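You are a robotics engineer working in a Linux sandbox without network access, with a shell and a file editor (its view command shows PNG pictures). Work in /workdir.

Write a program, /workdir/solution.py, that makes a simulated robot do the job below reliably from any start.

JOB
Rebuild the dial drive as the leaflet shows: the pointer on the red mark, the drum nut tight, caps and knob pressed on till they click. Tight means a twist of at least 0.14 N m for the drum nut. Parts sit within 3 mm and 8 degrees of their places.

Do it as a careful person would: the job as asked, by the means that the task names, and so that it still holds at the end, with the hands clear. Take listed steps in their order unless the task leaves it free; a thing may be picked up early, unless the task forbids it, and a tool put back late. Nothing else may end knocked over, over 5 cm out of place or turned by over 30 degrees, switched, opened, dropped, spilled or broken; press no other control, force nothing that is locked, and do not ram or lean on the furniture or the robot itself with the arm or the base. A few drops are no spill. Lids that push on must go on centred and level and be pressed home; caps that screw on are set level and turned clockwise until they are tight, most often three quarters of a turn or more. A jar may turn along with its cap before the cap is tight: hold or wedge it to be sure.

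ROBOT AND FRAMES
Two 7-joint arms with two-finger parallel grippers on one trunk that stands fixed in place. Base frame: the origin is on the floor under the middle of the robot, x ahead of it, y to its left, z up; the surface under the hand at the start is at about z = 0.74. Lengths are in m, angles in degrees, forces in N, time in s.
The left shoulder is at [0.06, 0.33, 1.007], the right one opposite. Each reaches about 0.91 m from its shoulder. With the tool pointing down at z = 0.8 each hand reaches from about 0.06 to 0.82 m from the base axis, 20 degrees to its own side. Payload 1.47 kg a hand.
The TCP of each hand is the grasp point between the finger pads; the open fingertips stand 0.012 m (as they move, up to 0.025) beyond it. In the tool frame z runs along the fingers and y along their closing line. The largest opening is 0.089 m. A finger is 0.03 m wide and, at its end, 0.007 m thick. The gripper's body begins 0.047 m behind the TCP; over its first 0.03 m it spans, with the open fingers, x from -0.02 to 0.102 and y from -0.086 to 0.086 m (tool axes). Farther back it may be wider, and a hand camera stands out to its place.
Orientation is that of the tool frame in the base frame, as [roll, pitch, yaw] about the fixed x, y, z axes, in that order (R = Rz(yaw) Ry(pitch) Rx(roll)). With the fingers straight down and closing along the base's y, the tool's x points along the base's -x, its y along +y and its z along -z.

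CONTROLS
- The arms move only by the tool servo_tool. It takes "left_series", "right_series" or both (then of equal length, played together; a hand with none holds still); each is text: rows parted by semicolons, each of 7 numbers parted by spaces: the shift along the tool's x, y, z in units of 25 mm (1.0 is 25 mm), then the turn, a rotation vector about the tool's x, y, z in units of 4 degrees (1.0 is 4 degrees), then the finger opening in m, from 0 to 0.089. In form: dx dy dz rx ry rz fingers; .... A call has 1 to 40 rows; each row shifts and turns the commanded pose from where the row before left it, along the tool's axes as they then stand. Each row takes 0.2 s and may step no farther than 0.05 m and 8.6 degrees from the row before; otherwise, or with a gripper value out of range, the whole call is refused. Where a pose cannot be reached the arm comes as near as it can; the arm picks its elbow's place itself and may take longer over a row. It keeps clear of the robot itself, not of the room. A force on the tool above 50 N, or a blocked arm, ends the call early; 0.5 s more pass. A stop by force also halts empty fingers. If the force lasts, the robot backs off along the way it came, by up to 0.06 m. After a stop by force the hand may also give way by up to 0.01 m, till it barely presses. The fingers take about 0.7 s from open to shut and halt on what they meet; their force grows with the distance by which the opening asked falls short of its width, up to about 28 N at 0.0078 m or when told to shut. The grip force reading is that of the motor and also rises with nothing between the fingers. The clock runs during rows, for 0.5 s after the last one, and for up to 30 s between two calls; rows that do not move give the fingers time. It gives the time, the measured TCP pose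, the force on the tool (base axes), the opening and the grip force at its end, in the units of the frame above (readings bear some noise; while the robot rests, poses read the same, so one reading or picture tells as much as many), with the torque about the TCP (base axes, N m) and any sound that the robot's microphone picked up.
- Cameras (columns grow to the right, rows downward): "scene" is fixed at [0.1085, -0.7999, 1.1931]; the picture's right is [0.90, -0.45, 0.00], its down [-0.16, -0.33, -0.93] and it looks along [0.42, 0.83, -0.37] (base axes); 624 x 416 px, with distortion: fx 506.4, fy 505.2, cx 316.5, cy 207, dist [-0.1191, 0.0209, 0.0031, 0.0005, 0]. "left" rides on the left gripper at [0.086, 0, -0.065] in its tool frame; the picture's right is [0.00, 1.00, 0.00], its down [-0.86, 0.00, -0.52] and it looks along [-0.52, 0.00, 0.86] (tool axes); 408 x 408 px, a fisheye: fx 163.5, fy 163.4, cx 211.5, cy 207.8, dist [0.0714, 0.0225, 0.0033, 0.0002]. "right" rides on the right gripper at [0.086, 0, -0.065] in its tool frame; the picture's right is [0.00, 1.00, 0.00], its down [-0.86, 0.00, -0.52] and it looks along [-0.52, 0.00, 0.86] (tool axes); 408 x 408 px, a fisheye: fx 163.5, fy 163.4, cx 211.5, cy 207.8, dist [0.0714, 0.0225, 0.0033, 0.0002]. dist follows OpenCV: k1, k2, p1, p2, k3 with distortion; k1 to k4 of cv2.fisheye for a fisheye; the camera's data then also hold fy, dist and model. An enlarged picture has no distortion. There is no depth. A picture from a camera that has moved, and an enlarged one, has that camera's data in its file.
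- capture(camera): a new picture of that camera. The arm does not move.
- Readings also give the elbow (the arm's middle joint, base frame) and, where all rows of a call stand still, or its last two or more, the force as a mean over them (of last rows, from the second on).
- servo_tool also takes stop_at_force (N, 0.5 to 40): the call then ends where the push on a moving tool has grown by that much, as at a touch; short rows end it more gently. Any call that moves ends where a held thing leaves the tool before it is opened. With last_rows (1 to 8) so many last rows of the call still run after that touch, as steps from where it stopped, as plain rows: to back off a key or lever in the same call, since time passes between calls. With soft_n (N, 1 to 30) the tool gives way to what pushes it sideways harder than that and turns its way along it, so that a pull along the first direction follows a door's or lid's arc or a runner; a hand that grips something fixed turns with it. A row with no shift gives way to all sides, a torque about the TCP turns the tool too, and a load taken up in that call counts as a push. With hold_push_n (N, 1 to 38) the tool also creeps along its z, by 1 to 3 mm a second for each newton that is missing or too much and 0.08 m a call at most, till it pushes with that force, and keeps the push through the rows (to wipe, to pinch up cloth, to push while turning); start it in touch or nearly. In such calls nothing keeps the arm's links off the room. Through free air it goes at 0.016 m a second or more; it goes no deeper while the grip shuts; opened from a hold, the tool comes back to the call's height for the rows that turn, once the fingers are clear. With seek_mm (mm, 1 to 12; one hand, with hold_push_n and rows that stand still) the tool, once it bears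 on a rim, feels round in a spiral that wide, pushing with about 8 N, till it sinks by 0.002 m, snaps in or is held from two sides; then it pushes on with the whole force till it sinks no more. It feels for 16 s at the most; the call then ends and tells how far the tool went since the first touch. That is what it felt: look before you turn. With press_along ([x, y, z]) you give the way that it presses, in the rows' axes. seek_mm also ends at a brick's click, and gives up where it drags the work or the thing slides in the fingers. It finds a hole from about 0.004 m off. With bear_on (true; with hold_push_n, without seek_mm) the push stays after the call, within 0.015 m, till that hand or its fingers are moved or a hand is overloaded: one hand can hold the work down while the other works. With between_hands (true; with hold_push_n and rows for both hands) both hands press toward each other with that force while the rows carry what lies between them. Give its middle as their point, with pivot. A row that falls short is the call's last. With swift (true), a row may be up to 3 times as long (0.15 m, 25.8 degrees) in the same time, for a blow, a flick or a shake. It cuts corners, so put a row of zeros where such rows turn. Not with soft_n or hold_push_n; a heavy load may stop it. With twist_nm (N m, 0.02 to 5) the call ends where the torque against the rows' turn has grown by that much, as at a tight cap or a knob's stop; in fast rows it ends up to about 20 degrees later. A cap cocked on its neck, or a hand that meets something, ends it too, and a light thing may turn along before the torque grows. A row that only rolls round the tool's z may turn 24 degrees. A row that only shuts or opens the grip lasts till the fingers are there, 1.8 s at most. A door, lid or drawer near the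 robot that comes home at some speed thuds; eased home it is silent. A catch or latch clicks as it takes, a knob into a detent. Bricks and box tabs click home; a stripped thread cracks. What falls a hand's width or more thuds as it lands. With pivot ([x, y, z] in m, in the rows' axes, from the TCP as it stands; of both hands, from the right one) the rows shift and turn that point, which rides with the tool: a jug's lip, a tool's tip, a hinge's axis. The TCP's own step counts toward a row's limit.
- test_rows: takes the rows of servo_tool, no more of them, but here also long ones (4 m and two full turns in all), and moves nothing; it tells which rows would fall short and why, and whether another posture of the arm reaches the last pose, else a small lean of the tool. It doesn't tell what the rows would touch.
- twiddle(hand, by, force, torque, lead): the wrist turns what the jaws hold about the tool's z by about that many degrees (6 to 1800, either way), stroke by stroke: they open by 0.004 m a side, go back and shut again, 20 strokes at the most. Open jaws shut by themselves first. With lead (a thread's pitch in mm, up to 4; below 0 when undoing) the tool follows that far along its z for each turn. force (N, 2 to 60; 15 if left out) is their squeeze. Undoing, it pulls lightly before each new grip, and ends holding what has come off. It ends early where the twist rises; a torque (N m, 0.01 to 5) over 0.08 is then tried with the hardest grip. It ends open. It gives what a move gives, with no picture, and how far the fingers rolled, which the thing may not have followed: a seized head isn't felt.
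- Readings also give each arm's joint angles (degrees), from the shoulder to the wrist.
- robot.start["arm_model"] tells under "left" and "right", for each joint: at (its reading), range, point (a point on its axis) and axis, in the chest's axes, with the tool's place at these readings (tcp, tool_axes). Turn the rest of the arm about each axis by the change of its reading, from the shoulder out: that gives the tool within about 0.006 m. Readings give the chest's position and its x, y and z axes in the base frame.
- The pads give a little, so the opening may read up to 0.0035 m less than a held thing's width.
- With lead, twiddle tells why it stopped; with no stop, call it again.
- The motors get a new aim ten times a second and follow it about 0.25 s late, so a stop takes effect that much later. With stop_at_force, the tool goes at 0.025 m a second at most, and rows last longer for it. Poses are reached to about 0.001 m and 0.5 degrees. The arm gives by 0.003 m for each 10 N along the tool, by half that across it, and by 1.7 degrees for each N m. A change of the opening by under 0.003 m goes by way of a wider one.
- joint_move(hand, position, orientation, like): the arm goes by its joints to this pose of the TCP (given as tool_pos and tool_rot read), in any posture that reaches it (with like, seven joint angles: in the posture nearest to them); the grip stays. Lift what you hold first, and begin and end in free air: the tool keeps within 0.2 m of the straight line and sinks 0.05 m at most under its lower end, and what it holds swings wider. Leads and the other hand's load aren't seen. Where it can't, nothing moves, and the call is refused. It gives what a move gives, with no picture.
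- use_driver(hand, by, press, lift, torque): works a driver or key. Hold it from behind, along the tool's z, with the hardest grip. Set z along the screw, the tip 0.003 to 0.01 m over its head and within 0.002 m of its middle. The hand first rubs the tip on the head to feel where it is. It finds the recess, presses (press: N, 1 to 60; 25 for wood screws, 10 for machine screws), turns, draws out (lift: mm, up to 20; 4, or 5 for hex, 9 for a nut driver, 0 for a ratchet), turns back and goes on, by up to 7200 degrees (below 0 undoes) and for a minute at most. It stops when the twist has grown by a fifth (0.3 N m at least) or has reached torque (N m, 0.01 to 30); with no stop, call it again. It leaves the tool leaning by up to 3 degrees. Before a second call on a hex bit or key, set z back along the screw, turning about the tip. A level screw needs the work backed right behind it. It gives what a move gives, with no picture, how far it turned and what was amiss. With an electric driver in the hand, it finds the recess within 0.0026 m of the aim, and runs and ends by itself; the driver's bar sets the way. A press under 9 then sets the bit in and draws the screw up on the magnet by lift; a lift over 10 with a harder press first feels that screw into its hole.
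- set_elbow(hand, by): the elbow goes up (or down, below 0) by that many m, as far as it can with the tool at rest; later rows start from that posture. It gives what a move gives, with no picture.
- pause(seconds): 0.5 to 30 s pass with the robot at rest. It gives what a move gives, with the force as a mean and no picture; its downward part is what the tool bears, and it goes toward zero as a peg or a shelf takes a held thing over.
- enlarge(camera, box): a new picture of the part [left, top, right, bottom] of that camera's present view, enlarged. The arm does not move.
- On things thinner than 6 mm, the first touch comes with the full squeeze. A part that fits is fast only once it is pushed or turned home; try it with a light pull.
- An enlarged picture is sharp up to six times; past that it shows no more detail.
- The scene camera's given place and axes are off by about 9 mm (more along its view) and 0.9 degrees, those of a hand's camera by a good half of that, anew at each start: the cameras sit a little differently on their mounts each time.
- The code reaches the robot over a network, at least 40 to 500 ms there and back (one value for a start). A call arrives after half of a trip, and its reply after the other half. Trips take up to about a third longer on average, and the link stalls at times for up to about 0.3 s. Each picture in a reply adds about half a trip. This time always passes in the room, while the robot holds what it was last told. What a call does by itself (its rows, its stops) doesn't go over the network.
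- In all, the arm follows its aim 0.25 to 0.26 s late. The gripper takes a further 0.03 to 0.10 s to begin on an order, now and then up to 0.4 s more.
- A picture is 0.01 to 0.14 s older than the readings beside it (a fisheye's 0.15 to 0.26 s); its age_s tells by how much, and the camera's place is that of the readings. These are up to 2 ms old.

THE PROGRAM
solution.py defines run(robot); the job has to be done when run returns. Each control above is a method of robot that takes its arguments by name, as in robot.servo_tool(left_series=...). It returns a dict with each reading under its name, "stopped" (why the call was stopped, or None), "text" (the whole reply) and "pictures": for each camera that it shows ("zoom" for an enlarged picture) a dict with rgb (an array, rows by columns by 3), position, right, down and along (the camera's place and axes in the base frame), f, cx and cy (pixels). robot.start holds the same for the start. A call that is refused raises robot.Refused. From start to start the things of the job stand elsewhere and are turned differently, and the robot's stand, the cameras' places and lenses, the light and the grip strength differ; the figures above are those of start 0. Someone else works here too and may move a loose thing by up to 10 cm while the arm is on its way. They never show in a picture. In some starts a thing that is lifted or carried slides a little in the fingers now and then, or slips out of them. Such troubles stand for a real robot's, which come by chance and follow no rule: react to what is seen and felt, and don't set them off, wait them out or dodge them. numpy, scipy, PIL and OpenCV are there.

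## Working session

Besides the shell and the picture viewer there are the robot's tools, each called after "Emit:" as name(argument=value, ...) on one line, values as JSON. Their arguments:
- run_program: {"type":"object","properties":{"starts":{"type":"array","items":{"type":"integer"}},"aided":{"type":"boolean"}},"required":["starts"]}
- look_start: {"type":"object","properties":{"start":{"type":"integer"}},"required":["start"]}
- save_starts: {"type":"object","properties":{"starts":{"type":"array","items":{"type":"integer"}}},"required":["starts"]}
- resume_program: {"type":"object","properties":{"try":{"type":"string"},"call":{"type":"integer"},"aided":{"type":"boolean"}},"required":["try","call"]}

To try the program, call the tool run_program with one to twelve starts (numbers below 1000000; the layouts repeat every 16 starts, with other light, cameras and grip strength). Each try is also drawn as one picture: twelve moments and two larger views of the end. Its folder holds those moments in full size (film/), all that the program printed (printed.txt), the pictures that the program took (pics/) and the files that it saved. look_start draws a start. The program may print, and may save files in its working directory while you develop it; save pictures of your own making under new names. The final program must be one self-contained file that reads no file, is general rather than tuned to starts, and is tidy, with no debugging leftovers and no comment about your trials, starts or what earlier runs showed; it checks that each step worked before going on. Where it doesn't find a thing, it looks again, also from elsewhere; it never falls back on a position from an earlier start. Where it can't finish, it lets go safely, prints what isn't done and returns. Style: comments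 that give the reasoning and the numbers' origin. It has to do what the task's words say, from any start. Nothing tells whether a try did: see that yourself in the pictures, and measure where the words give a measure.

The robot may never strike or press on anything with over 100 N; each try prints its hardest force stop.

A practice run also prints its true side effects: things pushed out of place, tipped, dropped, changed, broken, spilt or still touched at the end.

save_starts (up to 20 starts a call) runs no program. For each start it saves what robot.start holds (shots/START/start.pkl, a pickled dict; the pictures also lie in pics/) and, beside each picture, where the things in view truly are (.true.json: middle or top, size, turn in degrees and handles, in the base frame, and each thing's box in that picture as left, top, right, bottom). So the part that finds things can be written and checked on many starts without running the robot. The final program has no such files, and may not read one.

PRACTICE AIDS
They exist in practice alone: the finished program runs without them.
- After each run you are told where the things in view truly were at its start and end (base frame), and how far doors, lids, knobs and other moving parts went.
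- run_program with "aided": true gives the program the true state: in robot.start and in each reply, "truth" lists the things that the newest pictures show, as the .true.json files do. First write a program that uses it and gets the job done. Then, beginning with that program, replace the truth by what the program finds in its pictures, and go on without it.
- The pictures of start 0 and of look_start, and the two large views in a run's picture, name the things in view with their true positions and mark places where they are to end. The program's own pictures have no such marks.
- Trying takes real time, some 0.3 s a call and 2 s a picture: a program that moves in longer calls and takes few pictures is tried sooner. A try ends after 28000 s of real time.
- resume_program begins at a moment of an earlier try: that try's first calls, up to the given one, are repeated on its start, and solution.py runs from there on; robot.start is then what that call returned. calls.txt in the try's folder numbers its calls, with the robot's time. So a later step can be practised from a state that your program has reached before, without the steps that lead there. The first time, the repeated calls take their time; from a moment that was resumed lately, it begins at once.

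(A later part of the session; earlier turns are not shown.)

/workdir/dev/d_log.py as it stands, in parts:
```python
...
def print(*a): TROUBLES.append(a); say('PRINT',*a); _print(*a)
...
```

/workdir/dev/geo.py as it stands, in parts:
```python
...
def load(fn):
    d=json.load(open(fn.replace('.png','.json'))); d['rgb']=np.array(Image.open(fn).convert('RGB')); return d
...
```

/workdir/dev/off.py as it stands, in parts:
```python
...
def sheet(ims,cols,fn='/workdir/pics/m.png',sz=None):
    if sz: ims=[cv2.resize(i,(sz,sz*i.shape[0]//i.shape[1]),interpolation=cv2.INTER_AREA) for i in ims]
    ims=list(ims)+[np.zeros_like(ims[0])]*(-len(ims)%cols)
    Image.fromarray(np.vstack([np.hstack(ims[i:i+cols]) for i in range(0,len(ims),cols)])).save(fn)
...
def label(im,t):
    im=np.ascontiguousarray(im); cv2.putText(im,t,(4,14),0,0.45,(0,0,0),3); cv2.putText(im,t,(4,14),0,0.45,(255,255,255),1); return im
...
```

```bash
cd /workdir && ls runs/041_start144/pics | grep png | wc -l; ls runs/041_start144/pics | head -8; cat runs/041_start144/pics/$(ls runs/041_start144/pics | grep json | sed -n 60p); python3 - <<'EOF'
import glob,json
import numpy as np
fs=sorted(glob.glob('/workdir/runs/041_start144/pics/*zoom*.json'))
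calls=[l.split() for l in open('/workdir/runs/041_start144/calls.txt') if 'enlarge' in l]
for f,c in zip(fs,calls):
    d=json.load(open(f)); print(f.split('/')[-1][:3],c[0],c[1],np.round(d['position'],3).tolist(),end=' | ')
EOF
```

```text
135
000_left.json
000_left.png
000_right.json
000_right.png
000_scene.json
000_scene.png
004_zoom.json
004_zoom.png
{"position": [0.6264, 0.033, 0.8538], "right": [0.0906, 0.9959, 0.0022], "down": [0.6001, -0.0564, 0.7979], "along": [0.7948, -0.071, -0.6028], "f": 911.4, "cx": 236.8, "cy": 72.8, "age_s": 0.214}004 4 4.9 [0.394, 0.123, 1.124] | 007 6 6.8 [0.396, -0.189, 1.125] | 012 10 16.0 [0.554, -0.052, 0.909] | 016 13 22.4 [0.691, -0.164, 0.976] | 020 16 27.3 [0.621, -0.084, 0.938] | 023 19 32.0 [0.671, -0.198, 0.976] | 027 22 37.3 [0.6, -0.007, 0.95] | 033 26 49.6 [0.57, -0.076, 0.935] | 036 29 54.0 [0.621, -0.18, 0.969] | 040 32 58.6 [0.63, 0.079, 0.949] | 044 35 63.7 [0.755, -0.106, 0.964] | 048 38 69.6 [0.602, -0.003, 0.952] | 052 41 75.5 [0.45, -0.276, 1.02] | 056 44 80.0 [0.502, -0.32, 1.023] | 059 47 83.6 [0.605, -0.319, 1.003] | 063 50 87.6 [0.592, -0.179, 1.004] | 066 53 91.1 [0.486, -0.177, 1.023] | 070 56 95.5 [0.402, -0.104, 1.022] | 075 60 104.2 [0.391, 0.054, 1.019] | 079 63 108.6 [0.482, 0.13, 1.022] | 083 66 112.1 [0.589, 0.134, 1.001] | 086 69 115.9 [0.556, 0.01, 0.975] | 090 72 119.4 [0.462, -0.006, 1.011] | 093 75 123.8 [0.364, -0.102, 1.02] | 097 78 149.4 [0.357, 0.165, 0.89] | 102 82 163.9 [0.506, 0.128, 0.874] | 121 98 188.2 [0.662, -0.128, 0.898] | 122 99 188.6 [0.662, -0.128, 0.898] | 125 102 192.5 [0.675, -0.121, 0.9] | 126 103 192.9 [0.675, -0.121, 0.9] | 141 116 211.7 [0.675, -0.121, 0.889] | 142 117 212.1 [0.675, -0.121, 0.889] | 147 121 227.3 [0.623, 0.096, 0.886] | 156 129 241.8 [0.724, -0.127, 0.913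] | 157 130 242.2 [0.724, -0.127, 0.913] | 172 143 261.4 [0.723, -0.128, 0.904] | 173 144 261.8 [0.723, -0.128, 0.904] | 182 152 281.9 [0.356, 0.164, 0.892] | 186 155 293.4 [0.439, 0.075, 0.833] | 198 166 312.2 [0.635, 0.0, 0.866] | 199 167 312.7 [0.635, 0.0, 0.866] | 213 180 331.3 [0.634, -0.002, 0.856] | 214 181 331.7 [0.634, -0.002, 0.857] | 218 185 345.0 [0.553, -0.287, 0.874] | 233 199 365.9 [0.642, -0.149, 0.898] | 234 200 366.4 [0.642, -0.149, 0.898] | 246 211 384.1 [0.64, -0.148, 0.884] | 247 212 384.5 [0.64, -0.148, 0.884] | 251 215 390.2 [0.377, -0.122, 0.874] | 262 226 407.2 [0.591, -0.055, 0.897] | 263 227 407.7 [0.591, -0.055, 0.897] | 279 242 430.7 [0.59, -0.052, 0.884] | 280 243 431.1 [0.59, -0.052, 0.884] | 286 248 447.8 [0.349, -0.054, 0.843] | 297 258 464.4 [0.629, 0.032, 0.869] | 298 259 464.9 [0.629, 0.032, 0.869] | 314 274 488.7 [0.626, 0.033, 0.854] | 315 275 489.1 [0.626, 0.033, 0.854] | 318 278 500.9 [0.599, 0.098, 0.847] | 333 292 526.5 [0.614, -0.021, 0.862] | 334 293 526.9 [0.614, -0.021, 0.862] | 348 306 547.1 [0.554, -0.057, 0.921] | 351 309 550.9 [0.616, -0.022, 0.866] | 352 310 551.4 [0.616, -0.022, 0.866] | 362 319 566.3 [0.618, -0.021, 0.867] | 363 320 566.8 [0.618, -0.021, 0.867] | 376 333 586.8 [0.556, -0.056, 0.921] | 379 336 590.8 [0.617, -0.021, 0.868] | 380 337 591.3 [0.617, -0.021, 0.868] | 394 350 611.0 [0.617, -0.022, 0.868] | 395 351 611.5 [0.617, -0.022, 0.868] | 404 359 627.6 [0.396, 0.008, 0.838] | 413 368 650.3 [0.582, -0.072, 0.945] | 416 371 653.9 [0.617, -0.03, 0.913] | 417 372 654.3 [0.617, -0.03, 0.913] | 420 375 658.5 [0.581, -0.074, 0.942] | 424 378 663.5 [0.699, 0.046, 0.932] | 427 381 670.1 [0.542, -0.32, 1.021] | 430 384 674.9 [0.578, -0.277, 1.022] | 433 387 678.6 [0.678, -0.278, 1.012] | 436 390 682.5 [0.656, -0.12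, 1.011] | 439 393 686.1 [0.548, -0.113, 1.022] | 442 396 690.9 [0.512, -0.112, 1.024] | 448 401 701.5 [0.502, 0.058, 1.021] | 451 404 706.1 [0.541, 0.07, 1.022] | 454 407 709.6 [0.652, 0.077, 1.011] | 457 410 714.1 [0.6, -0.055, 0.995] | 460 413 718.5 [0.503, -0.073, 1.017] | 463 416 723.1 [0.471, -0.127, 1.023] | 468 420 746.7 [0.51, 0.049, 0.904] | 478 430 763.3 [0.73, 0.02, 0.917] | 479 431 763.8 [0.73, 0.02, 0.917] | 492 443 781.6 [0.727, -0.015, 0.939] | 493 444 782.1 [0.727, -0.015, 0.939] | 499 450 794.9 [0.58, -0.072, 0.942] | 502 453 798.9 [0.632, 0.017, 0.914] | 505 456 805.4 [0.489, -0.208, 0.873] | 518 468 824.0 [0.578, -0.105, 0.902] | 519 469 824.4 [0.578, -0.105, 0.902] | 532 482 843.8 [0.577, -0.102, 0.888] | 533 483 844.3 [0.577, -0.102, 0.888] | 536 486 850.5 [0.373, -0.262, 0.868] | 545 494 865.9 [0.587, 0.016, 0.912] | 546 495 866.3 [0.587, 0.016, 0.912] | 556 505 883.4 [0.588, 0.017, 0.896] | 557 506 883.8 [0.588, 0.017, 0.896] | 560 509 889.3 [0.468, -0.123, 0.874] | 568 517 902.5 [0.575, -0.102, 0.905] | 569 518 903.0 [0.575, -0.102, 0.905] | 583 531 921.3 [0.575, -0.102, 0.911] | 584 532 921.8 [0.575, -0.102, 0.911] | 587 535 927.6 [0.326, 0.021, 0.862] | 595 543 941.4 [0.568, 0.007, 0.902] | 596 544 941.9 [0.568, 0.007, 0.902] | 616 563 967.5 [0.568, 0.005, 0.904] | 617 564 967.9 [0.568, 0.005, 0.904] | 630 576 1043.3 [0.596, -0.073, 0.916] | 631 577 1043.8 [0.596, -0.073, 0.916] | 647 592 1126.5 [0.716, -0.09, 0.914] | 648 593 1126.9 [0.716, -0.09, 0.914] | 659 604 1154.4 [0.751, -0.01, 0.913] | 660 605 1154.9 [0.751, -0.01, 0.913] | 665 610 1165.2 [0.581, -0.073, 0.943] | 668 613 1168.8 [0.618, -0.032, 0.913] | 669 614 1169.2 [0.618, -0.032, 0.913] | 672 617 1173.3 [0.579, -0.073, 0.944] | 675 620 1178.4 [0.696, 0.046, 0.932] | 679 623 1185.7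 [0.614, -0.019, 0.872] | 690 634 1204.4 [0.614, -0.021, 0.863] | 691 635 1204.9 [0.614, -0.021, 0.863] | 704 648 1223.9 [0.614, -0.023, 0.864] | 705 649 1224.4 [0.614, -0.023, 0.864] | 
```

```bash
cd /workdir/dev && python3 - <<'EOF'
from off import *
ids=[318,333,334,352,363,380,395,404,413,416,424,468,478,479,492,502,665,668,675,679,690,691,704,705]
ims=[label(cv2.resize(np.array(Image.open(f'/workdir/runs/041_start144/pics/{i:03d}_zoom.png').convert('RGB')),(300,300),interpolation=cv2.INTER_AREA),str(i)) for i in ids]
sheet(ims,6,'/tmp/m.png')
EOF
```

```text
(no output)
```

View /tmp/m.png

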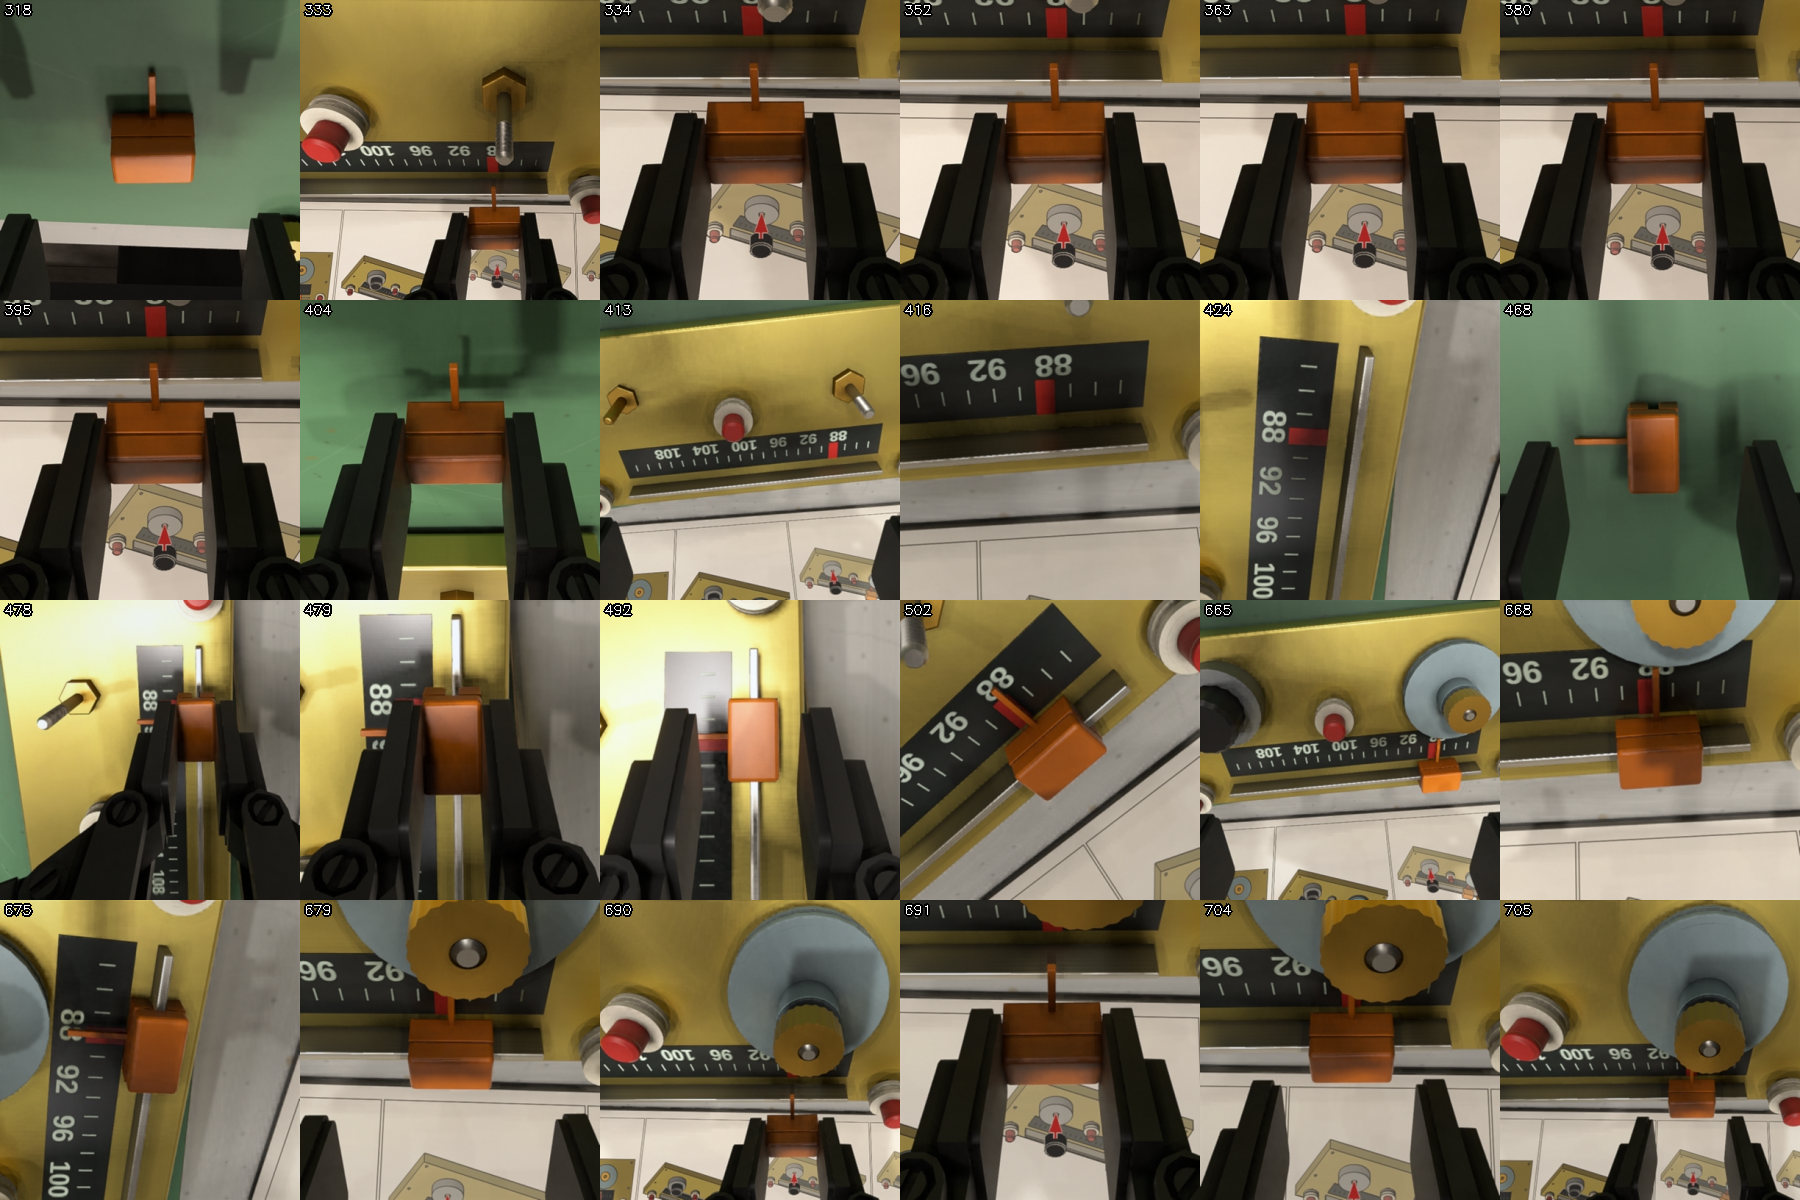

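Emit:
run_program(starts=[137,138,139,140,141,160])

```text
start 137: the program ran to its end; ended at 1164 s after 623 calls; force stops 0; side effects: none; picture: runs/042_start137/film.png
truly, at the start (base frame, m): dial drive chassis middle [0.558, -0.176, 0.781], turned -62.0 degrees; nylon pulley middle [0.326, -0.038, 0.752], turned 162.0 degrees; nylon pulley middle [0.55, 0.107, 0.755], turned 97.0 degrees; nylon pulley middle [0.568, 0.053, 0.755], turned 77.0 degrees; cord drum middle [0.593, -0.384, 0.761], turned -165.0 degrees; zinc flywheel middle [0.322, -0.383, 0.755], turned 90.0 degrees; orange pointer middle [0.409, -0.006, 0.759], turned -154.0 degrees; red axle cap middle [0.337, -0.105, 0.757], turned 85.0 degrees; red axle cap middle [0.473, 0.073, 0.757], turned 83.0 degrees; red axle cap middle [0.575, 0.008, 0.757], turned -159.0 degrees; drum nut middle [0.352, -0.325, 0.757], turned 0.0 degrees; black drive knob middle [0.293, -0.212, 0.75], turned 27.0 degrees; blue t-shirt middle [0.522, 0.288, 0.788]; wash basket middle [0.5, 0.28, 0.765], turned -180.0 degrees; green job board middle [0.495, -0.161, 0.745], turned -90.0 degrees
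truly, at the end (base frame, m): dial drive chassis middle [0.558, -0.177, 0.781], turned -61.0 degrees; nylon pulley middle [0.554, -0.188, 0.781], turned 117.0 degrees; nylon pulley middle [0.542, -0.058, 0.781], turned 97.0 degrees; nylon pulley middle [0.649, -0.255, 0.781], turned 39.0 degrees; cord drum middle [0.511, -0.132, 0.787], turned -127.0 degrees; zinc flywheel middle [0.57, -0.252, 0.782], turned 138.0 degrees; orange pointer middle [0.561, -0.112, 0.782], turned -62.0 degrees; red axle cap middle [0.649, -0.255, 0.792], turned 50.0 degrees; red axle cap middle [0.542, -0.058, 0.792], turned 68.0 degrees; red axle cap middle [0.554, -0.188, 0.792], turned -172.0 degrees; drum nut middle [0.511, -0.131, 0.803], turned -8.0 degrees; black drive knob middle [0.57, -0.252, 0.799], turned -2.0 degrees; blue t-shirt middle [0.522, 0.288, 0.788]; green job board middle [0.495, -0.161, 0.745], turned -90.0 degrees; wash basket middle [0.5, 0.28, 0.765], turned -180.0 degrees; dial drive leaflet middle [0.809, -0.166, 0.873], turned -93.0 degrees
pulley: the pulley is not where it was; looking again

start 138: the program ran to its end; ended at 1017 s after 585 calls; force stops 0; side effects: none; picture: runs/042_start138/film.png
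truly, at the start (base frame, m): dial drive chassis middle [0.621, -0.065, 0.781], turned -90.0 degrees; nylon pulley middle [0.759, 0.001, 0.751], turned 91.0 degrees; nylon pulley middle [0.707, 0.112, 0.755], turned -165.0 degrees; nylon pulley middle [0.72, 0.154, 0.755], turned 24.0 degrees; cord drum middle [0.46, -0.29, 0.761], turned 176.0 degrees; zinc flywheel middle [0.445, -0.21, 0.758], turned 117.0 degrees; orange pointer middle [0.435, -0.071, 0.759], turned 58.0 degrees; red axle cap middle [0.412, 0.057, 0.746], turned -55.0 degrees; red axle cap middle [0.399, 0.115, 0.746], turned 23.0 degrees; red axle cap middle [0.434, 0.202, 0.757], turned -44.0 degrees; drum nut middle [0.73, -0.246, 0.757], turned -40.0 degrees; black drive knob middle [0.399, -0.019, 0.75], turned -106.0 degrees; blue t-shirt middle [0.622, 0.388, 0.788]; wash basket middle [0.6, 0.38, 0.765], turned -180.0 degrees; green job board middle [0.585, -0.065, 0.745], turned -90.0 degrees; yellow duster middle [0.884, 0.344, 0.758]
truly, at the end (base frame, m): dial drive chassis middle [0.618, -0.065, 0.781], turned -90.0 degrees; nylon pulley middle [0.661, -0.176, 0.781], turned -163.0 degrees; nylon pulley middle [0.609, -0.073, 0.781], turned 163.0 degrees; nylon pulley middle [0.662, 0.047, 0.781], turned 49.0 degrees; cord drum middle [0.6, -0.003, 0.787], turned -154.0 degrees; zinc flywheel middle [0.593, -0.137, 0.782], turned 124.0 degrees; orange pointer middle [0.652, -0.01, 0.782], turned -90.0 degrees; red axle cap middle [0.661, -0.177, 0.792], turned -86.0 degrees; red axle cap middle [0.609, -0.073, 0.792], turned -2.0 degrees; red axle cap middle [0.662, 0.047, 0.792], turned -68.0 degrees; drum nut middle [0.6, -0.003, 0.803], turned -35.0 degrees; black drive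 knob middle [0.593, -0.137, 0.799], turned -136.0 degrees; green job board middle [0.585, -0.065, 0.745], turned -90.0 degrees; blue t-shirt middle [0.622, 0.388, 0.788]; wash basket middle [0.6, 0.38, 0.765], turned -180.0 degrees; folded blue t-shirt middle [0.584, -0.514, 0.769], turned -89.0 degrees

start 139: the program ran to its end; ended at 1194 s after 605 calls; force stops 0; side effects: none; picture: runs/042_start139/film.png
truly, at the start (base frame, m): dial drive chassis middle [0.671, 0.035, 0.781], turned -90.0 degrees; nylon pulley middle [0.601, 0.248, 0.755], turned -101.0 degrees; nylon pulley middle [0.78, 0.203, 0.755], turned -163.0 degrees; nylon pulley middle [0.525, 0.269, 0.755], turned 110.0 degrees; cord drum middle [0.72, -0.171, 0.761], turned -54.0 degrees; zinc flywheel middle [0.473, -0.169, 0.758], turned -85.0 degrees; orange pointer middle [0.61, -0.168, 0.759], turned 112.0 degrees; red axle cap middle [0.707, 0.198, 0.757], turned 0.0 degrees; red axle cap middle [0.499, 0.056, 0.757], turned -164.0 degrees; red axle cap middle [0.751, 0.239, 0.757], turned 172.0 degrees; drum nut middle [0.504, 0.184, 0.757], turned 70.0 degrees; black drive knob middle [0.544, -0.07, 0.761], turned -172.0 degrees
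truly, at the end (base frame, m): dial drive chassis middle [0.67, 0.035, 0.781], turned -90.0 degrees; nylon pulley middle [0.662, 0.027, 0.781], turned -121.0 degrees; nylon pulley middle [0.714, -0.076, 0.781], turned -169.0 degrees; nylon pulley middle [0.713, 0.147, 0.781], turned 133.0 degrees; cord drum middle [0.651, 0.097, 0.787], turned -22.0 degrees; zinc flywheel middle [0.646, -0.037, 0.782], turned -79.0 degrees; orange pointer middle [0.704, 0.092, 0.782], turned -90.0 degrees; red axle cap middle [0.662, 0.027, 0.792], turned -50.0 degrees; red axle cap middle [0.714, -0.076, 0.792], turned -160.0 degrees; red axle cap middle [0.713, 0.148, 0.792], turned -180.0 degrees; drum nut middle [0.651, 0.097, 0.803], turned 41.0 degrees; black drive knob middle [0.646, -0.037, 0.799], turned -168.0 degrees; green job board middle [0.635, 0.035, 0.745], turned -90.0 degrees; folded blue t-shirt middle [0.634, -0.414, 0.769], turned -89.0 degrees; folded blue t-shirt middle [0.651, -0.409, 0.749], turned -91.0 degrees
drum: the drum is not where it was; looking again

start 140: the program ran to its end; ended at 948 s after 537 calls; force stops 0; side effects: none; picture: runs/042_start140/film.png
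truly, at the start (base frame, m): dial drive chassis middle [0.68, -0.018, 0.781], turned 76.0 degrees; nylon pulley middle [0.47, 0.218, 0.755], turned -15.0 degrees; nylon pulley middle [0.609, 0.193, 0.755], turned -136.0 degrees; nylon pulley middle [0.448, 0.161, 0.755], turned 125.0 degrees; cord drum middle [0.643, -0.219, 0.761], turned 75.0 degrees; zinc flywheel middle [0.399, -0.052, 0.753], turned -134.0 degrees; orange pointer middle [0.475, -0.097, 0.759], turned 61.0 degrees; red axle cap middle [0.528, -0.145, 0.757], turned -56.0 degrees; red axle cap middle [0.529, 0.019, 0.757], turned -41.0 degrees; red axle cap middle [0.547, -0.024, 0.757], turned -68.0 degrees; drum nut middle [0.432, 0.082, 0.757], turned -20.0 degrees; black drive knob middle [0.544, -0.228, 0.761], turned 72.0 degrees; green job board middle [0.585, -0.015, 0.745], turned -90.0 degrees; blue t-shirt middle [0.622, 0.438, 0.788]; wash basket middle [0.6, 0.43, 0.765], turned -180.0 degrees; folded blue t-shirt middle [0.584, -0.464, 0.769], turned -89.0 degrees
truly, at the end (base frame, m): dial drive chassis middle [0.68, -0.019, 0.781], turned 75.0 degrees; nylon pulley middle [0.666, 0.1, 0.781], turned -7.0 degrees; nylon pulley middle [0.69, -0.013, 0.781], turned -165.0 degrees; nylon pulley middle [0.61, -0.116, 0.781], turned 54.0 degrees; cord drum middle [0.683, -0.084, 0.787], turned 85.0 degrees; zinc flywheel middle [0.722, 0.044, 0.782], turned -9.0 degrees; orange pointer middle [0.634, -0.064, 0.782], turned 75.0 degrees; red axle cap middle [0.61, -0.116, 0.792], turned -48.0 degrees; red axle cap middle [0.667, 0.1, 0.792], turned -36.0 degrees; red axle cap middle [0.691, -0.013, 0.792], turned -56.0 degrees; drum nut middle [0.683, -0.084, 0.803], turned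 -59.0 degrees; black drive knob middle [0.722, 0.045, 0.799], turned 104.0 degrees; green job board middle [0.585, -0.015, 0.745], turned -90.0 degrees; blue t-shirt middle [0.622, 0.438, 0.788]; wash basket middle [0.6, 0.43, 0.765], turned -180.0 degrees; folded blue t-shirt middle [0.584, -0.464, 0.769], turned -89.0 degrees
nut: the right arm was halted (stopped in row 12 (right hand): the held thing left the tool; the commanded pose is now the measured one); looking again

start 141: the program ran to its end; ended at 931 s after 532 calls; force stops 0; side effects: none; picture: runs/042_start141/film.png
truly, at the start (base frame, m): dial drive chassis middle [0.571, -0.065, 0.781], turned -90.0 degrees; nylon pulley middle [0.411, 0.047, 0.755], turned -177.0 degrees; nylon pulley middle [0.453, 0.17, 0.755], turned 105.0 degrees; nylon pulley middle [0.63, 0.119, 0.755], turned 59.0 degrees; cord drum middle [0.682, -0.225, 0.761], turned -107.0 degrees; zinc flywheel middle [0.675, 0.01, 0.758], turned 105.0 degrees; orange pointer middle [0.344, -0.244, 0.757], turned 90.0 degrees; red axle cap middle [0.397, -0.156, 0.757], turned 153.0 degrees; red axle cap middle [0.672, 0.078, 0.757], turned -169.0 degrees; drum nut middle [0.545, -0.231, 0.757], turned -87.0 degrees; black drive knob middle [0.671, -0.137, 0.761], turned 156.0 degrees; green job board middle [0.535, -0.065, 0.745], turned -90.0 degrees
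truly, at the end (base frame, m): dial drive chassis middle [0.57, -0.065, 0.781], turned -90.0 degrees; nylon pulley middle [0.614, -0.177, 0.781], turned 127.0 degrees; nylon pulley middle [0.613, 0.047, 0.781], turned 124.0 degrees; nylon pulley middle [0.561, -0.073, 0.781], turned 37.0 degrees; cord drum middle [0.551, -0.003, 0.787], turned -91.0 degrees; zinc flywheel middle [0.546, -0.137, 0.782], turned 97.0 degrees; orange pointer middle [0.603, -0.009, 0.782], turned -90.0 degrees; red axle cap middle [0.614, -0.177, 0.792], turned 141.0 degrees; red axle cap middle [0.561, -0.073, 0.792], turned 174.0 degrees; red axle cap middle [0.613, 0.047, 0.792], turned 123.0 degrees; drum nut middle [0.551, -0.003, 0.803], turned -52.0 degrees; black drive knob middle [0.546, -0.137, 0.799], turned 144.0 degrees; green job board middle [0.535, -0.065, 0.745], turned -90.0 degrees; blue t-shirt middle [0.572, 0.388, 0.788]; wash basket middle [0.55, 0.38, 0.765], turned -180.0 degrees; folded blue t-shirt middle [0.534, -0.514, 0.769], turned -89.0 degrees

start 160: the program ran to its end; ended at 925 s after 550 calls; force stops 0; side effects: none; picture: runs/042_start160/film.png
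truly, at the start (base frame, m): dial drive chassis middle [0.68, -0.084, 0.781], turned -95.0 degrees; nylon pulley middle [0.622, 0.16, 0.755], turned -165.0 degrees; nylon pulley middle [0.592, 0.114, 0.755], turned 78.0 degrees; nylon pulley middle [0.442, 0.176, 0.744], turned 123.0 degrees; cord drum middle [0.431, -0.326, 0.761], turned 92.0 degrees; zinc flywheel middle [0.557, -0.259, 0.758], turned -84.0 degrees; orange pointer middle [0.498, 0.084, 0.759], turned 96.0 degrees; red axle cap middle [0.452, -0.074, 0.757], turned 106.0 degrees; red axle cap middle [0.459, -0.152, 0.757], turned 121.0 degrees; red axle cap middle [0.605, -0.356, 0.757], turned 109.0 degrees; drum nut middle [0.426, 0.018, 0.757], turned 176.0 degrees; black drive knob middle [0.545, -0.162, 0.761], turned -26.0 degrees; green job board middle [0.585, -0.115, 0.745], turned -90.0 degrees; blue t-shirt middle [0.623, 0.338, 0.788]
truly, at the end (base frame, m): dial drive chassis middle [0.678, -0.083, 0.781], turned -94.0 degrees; nylon pulley middle [0.668, -0.091, 0.781], turned 119.0 degrees; nylon pulley middle [0.713, -0.198, 0.781], turned 22.0 degrees; nylon pulley middle [0.729, 0.025, 0.781], turned 51.0 degrees; cord drum middle [0.663, -0.02, 0.787], turned 121.0 degrees; zinc flywheel middle [0.648, -0.154, 0.782], turned -79.0 degrees; orange pointer middle [0.715, -0.029, 0.782], turned -94.0 degrees; red axle cap middle [0.729, 0.025, 0.792], turned 119.0 degrees; red axle cap middle [0.669, -0.091, 0.792], turned 129.0 degrees; red axle cap middle [0.713, -0.198, 0.792], turned 123.0 degrees; drum nut middle [0.664, -0.02, 0.803], turned 134.0 degrees; black drive knob middle [0.648, -0.153, 0.799], turned -31.0 degrees; green job board middle [0.585, -0.115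, 0.745], turned -90.0 degrees; blue t-shirt middle [0.626, 0.346, 0.788]; wash basket middle [0.602, 0.341, 0.765], turned 178.0 degrees
```

```bash
cd /workdir && python3 dev/endchk.py <<'EOF'
137: dial drive chassis middle [0.558, -0.177, 0.781], turned -61.0 degrees; nylon pulley middle [0.554, -0.188, 0.781], turned 117.0 degrees; nylon pulley middle [0.542, -0.058, 0.781], turned 97.0 degrees; nylon pulley middle [0.649, -0.255, 0.781], turned 39.0 degrees; cord drum middle [0.511, -0.132, 0.787], turned -127.0 degrees; zinc flywheel middle [0.57, -0.252, 0.782], turned 138.0 degrees; orange pointer middle [0.561, -0.112, 0.782], turned -62.0 degrees; red axle cap middle [0.649, -0.255, 0.792], turned 50.0 degrees; red axle cap middle [0.542, -0.058, 0.792], turned 68.0 degrees; red axle cap middle [0.554, -0.188, 0.792], turned -172.0 degrees; drum nut middle [0.511, -0.131, 0.803], turned -8.0 degrees; black drive knob middle [0.57, -0.252, 0.799], turned -2.0 degrees
138: dial drive chassis middle [0.618, -0.065, 0.781], turned -90.0 degrees; nylon pulley middle [0.661, -0.176, 0.781], turned -163.0 degrees; nylon pulley middle [0.609, -0.073, 0.781], turned 163.0 degrees; nylon pulley middle [0.662, 0.047, 0.781], turned 49.0 degrees; cord drum middle [0.6, -0.003, 0.787], turned -154.0 degrees; zinc flywheel middle [0.593, -0.137, 0.782], turned 124.0 degrees; orange pointer middle [0.652, -0.01, 0.782], turned -90.0 degrees; red axle cap middle [0.661, -0.177, 0.792], turned -86.0 degrees; red axle cap middle [0.609, -0.073, 0.792], turned -2.0 degrees; red axle cap middle [0.662, 0.047, 0.792], turned -68.0 degrees; drum nut middle [0.6, -0.003, 0.803], turned -35.0 degrees; black drive knob middle [0.593, -0.137, 0.799], turned -136.0 degrees
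139: dial drive chassis middle [0.67, 0.035, 0.781], turned -90.0 degrees; nylon pulley middle [0.662, 0.027, 0.781], turned -121.0 degrees; nylon pulley middle [0.714, -0.076, 0.781], turned -169.0 degrees; nylon pulley middle [0.713, 0.147, 0.781], turned 133.0 degrees; cord drum middle [0.651, 0.097, 0.787], turned -22.0 degrees; zinc flywheel middle [0.646, -0.037, 0.782], turned -79.0 degrees; orange pointer middle [0.704, 0.092, 0.782], turned -90.0 degrees; red axle cap middle [0.662, 0.027, 0.792], turned -50.0 degrees; red axle cap middle [0.714, -0.076, 0.792], turned -160.0 degrees; red axle cap middle [0.713, 0.148, 0.792], turned -180.0 degrees; drum nut middle [0.651, 0.097, 0.803], turned 41.0 degrees; black drive knob middle [0.646, -0.037, 0.799], turned -168.0 degrees
140: dial drive chassis middle [0.68, -0.019, 0.781], turned 75.0 degrees; nylon pulley middle [0.666, 0.1, 0.781], turned -7.0 degrees; nylon pulley middle [0.69, -0.013, 0.781], turned -165.0 degrees; nylon pulley middle [0.61, -0.116, 0.781], turned 54.0 degrees; cord drum middle [0.683, -0.084, 0.787], turned 85.0 degrees; zinc flywheel middle [0.722, 0.044, 0.782], turned -9.0 degrees; orange pointer middle [0.634, -0.064, 0.782], turned 75.0 degrees; red axle cap middle [0.61, -0.116, 0.792], turned -48.0 degrees; red axle cap middle [0.667, 0.1, 0.792], turned -36.0 degrees; red axle cap middle [0.691, -0.013, 0.792], turned -56.0 degrees; drum nut middle [0.683, -0.084, 0.803], turned -59.0 degrees; black drive knob middle [0.722, 0.045, 0.799], turned 104.0 degrees
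141: dial drive chassis middle [0.57, -0.065, 0.781], turned -90.0 degrees; nylon pulley middle [0.614, -0.177, 0.781], turned 127.0 degrees; nylon pulley middle [0.613, 0.047, 0.781], turned 124.0 degrees; nylon pulley middle [0.561, -0.073, 0.781], turned 37.0 degrees; cord drum middle [0.551, -0.003, 0.787], turned -91.0 degrees; zinc flywheel middle [0.546, -0.137, 0.782], turned 97.0 degrees; orange pointer middle [0.603, -0.009, 0.782], turned -90.0 degrees; red axle cap middle [0.614, -0.177, 0.792], turned 141.0 degrees; red axle cap middle [0.561, -0.073, 0.792], turned 174.0 degrees; red axle cap middle [0.613, 0.047, 0.792], turned 123.0 degrees; drum nut middle [0.551, -0.003, 0.803], turned -52.0 degrees; black drive knob middle [0.546, -0.137, 0.799], turned 144.0 degrees
160: dial drive chassis middle [0.678, -0.083, 0.781], turned -94.0 degrees; nylon pulley middle [0.668, -0.091, 0.781], turned 119.0 degrees; nylon pulley middle [0.713, -0.198, 0.781], turned 22.0 degrees; nylon pulley middle [0.729, 0.025, 0.781], turned 51.0 degrees; cord drum middle [0.663, -0.02, 0.787], turned 121.0 degrees; zinc flywheel middle [0.648, -0.154, 0.782], turned -79.0 degrees; orange pointer middle [0.715, -0.029, 0.782], turned -94.0 degrees; red axle cap middle [0.729, 0.025, 0.792], turned 119.0 degrees; red axle cap middle [0.669, -0.091, 0.792], turned 129.0 degrees; red axle cap middle [0.713, -0.198, 0.792], turned 123.0 degrees; drum nut middle [0.664, -0.02, 0.803], turned 134.0 degrees; black drive knob middle [0.648, -0.153, 0.799], turned -31.0 degrees
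EOF
cd dev && python3 - <<'EOF'
from off import *
ims=[]
for d in sorted(glob.glob('/workdir/runs/04[12]_*')):
    fs=sorted(glob.glob(d+'/pics/*zoom.png'))
    for f in (fs[-3],fs[-2]):
        ims.append(label(cv2.resize(np.array(Image.open(f).convert('RGB')),(300,300),interpolation=cv2.INTER_AREA),d.split('start')[1]))
sheet(ims,6,'/tmp/m.png')
EOF
```

```text
137 parts 11 worst xy 1.3 mm, worst z 0.0 mm pointer (array([-55.4,  34.1]), -1.0)
138 parts 11 worst xy 1.1 mm, worst z 0.0 mm pointer (array([-55.,  34.]), 0.0)
139 parts 11 worst xy 1.4 mm, worst z 0.0 mm pointer (array([-57.,  34.]), 0.0)
140 parts 11 worst xy 1.5 mm, worst z 0.0 mm pointer (array([-55.4,  32.8]), 0.0)
141 parts 11 worst xy 1.0 mm, worst z 0.0 mm pointer (array([-56.,  33.]), 0.0)
160 parts 11 worst xy 0.9 mm, worst z 0.0 mm pointer (array([-56.4,  33.1]), 0.0)
```

View /tmp/m.png

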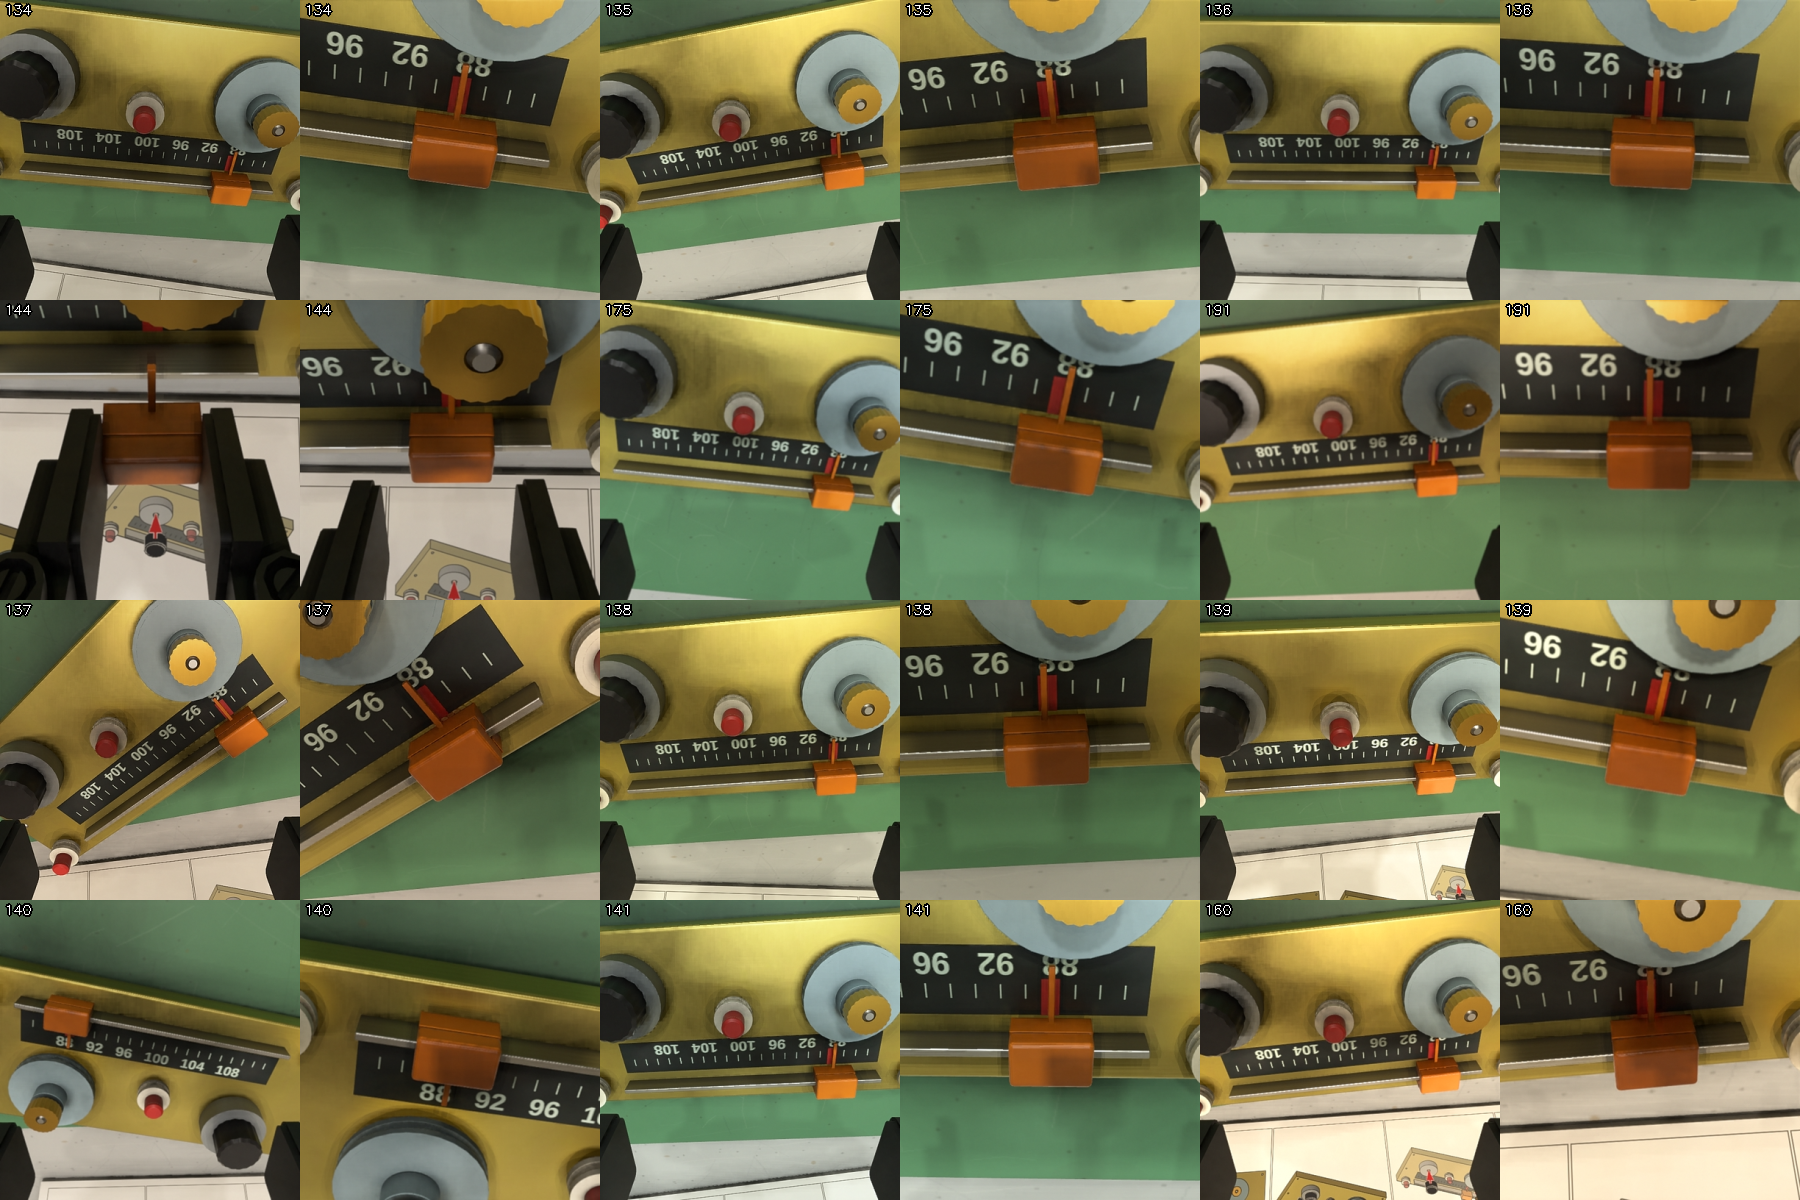

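```bash
cd /workdir && grep -n "RAIL\|POINTER =" -A1 dev/src/40_chassis.py dev/src/50_parts.py | head -40; cat dev/ed.py; cat dev/d_gut.py; for d in runs/03[678]_* runs/04[12]_*; do n=$(grep -n twiddle $d/calls.txt | tail -1 | cut -d: -f1); t=$(wc -l < $d/calls.txt); echo -n "${d#*start}:$((t-n)) "; done
```

```text
dev/src/40_chassis.py:11:RAIL_Y, RAIL_HEIGHT = 0.043, 0.012
dev/src/40_chassis.py-12-
--
dev/src/40_chassis.py:24:RAIL = Block((-88, 41.5, 0), (88, 44.5, 12))
dev/src/40_chassis.py:25:FITTINGS = Shape(RAIL, *(post.piece for post in AXLES + [DRUM_SHAFT, DRIVE_SHAFT]))
dev/src/40_chassis.py-26-
--
dev/src/40_chassis.py:74:    rail = (abs(x) < DIAL_HALF_LENGTH) & (abs(y - RAIL_Y) < 3 * MM)
dev/src/40_chassis.py-75-    plate = (abs(x) < PLATE_HALF[0]) & (abs(y) < PLATE_HALF[1])
--
dev/src/50_parts.py:56:POINTER = Kind("pointer", Block((-13, -8, 9.5), (13, 8, 17), 1.5), Block((-13, -8, 0), (13, -1.8, 9.5), 0.6),
dev/src/50_parts.py-57-               Block((-13, 1.8, 0), (13, 8, 9.5), 0.6), Block((-0.8, -27, 1.5), (0.8, -7, 3.7), 0.2),
def sub(p,*pairs):
    p='/workdir/dev/'+p; s=open(p).read()
    for a,b in pairs:
        assert a in s,a
        s=s.replace(a,b)
    open(p,'w').write(s)
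def span(p,a,b,new):
    p='/workdir/dev/'+p; s=open(p).read(); i=s.index(a); j=s.index(b,i) if b else len(s)
    open(p,'w').write(s[:i]+new+s[j:])

LIMIT=900; MAXT=3
def rebuild(s):
    s.persist(s.get_bearings); s.persist(s.survey)
    steps=steps_of_leaflet(s.bench.chassis)
    G=[t for t in s.bench.loose if s.bench.gutter(t.middle) is not None]; say('GUTTER',*map(tell,G))
    if G[0].shape is NUT: s.do(steps[6]); TROUBLES.clear()
    for th in G:
        kind=th.shape; seat=s.seat(next(st for st in steps if st[0] is kind)); p=th.middle
        for k in range(8):
            try:
                th=min((x for x in s.bench.loose if x.shape is kind),key=lambda x:np.linalg.norm(x.middle-p))
                if th.standing and s.bench.off_board(th.middle)<0: say('RESULT ok',k,len(TROUBLES)); _print('RESULT ok',k,len(TROUBLES)); break
                arm,direct=s.pick(th,seat); s.set_down(arm); p=s.look_again(s.bench.loose[-1]).middle
            except Trouble as e:
                print(e); s.free_hands(); s.survey()
    s.see((s.bench.board[0,3],s.bench.board[1,3]+.3,.75),.3,.2)
Fitter.rebuild=rebuild
Fitter.withdraw=lambda s:None
118:24 119:18 120:24 121:18 122:17 123:17 124:19 125:18 126:18 127:18 128:18 129:17 130:17 131:18 132:18 133:18 143:1469 159:1511 134:18 135:18 136:19 144:54 175:18 191:17 137:18 138:18 139:25 140:17 141:17 160:17 
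```

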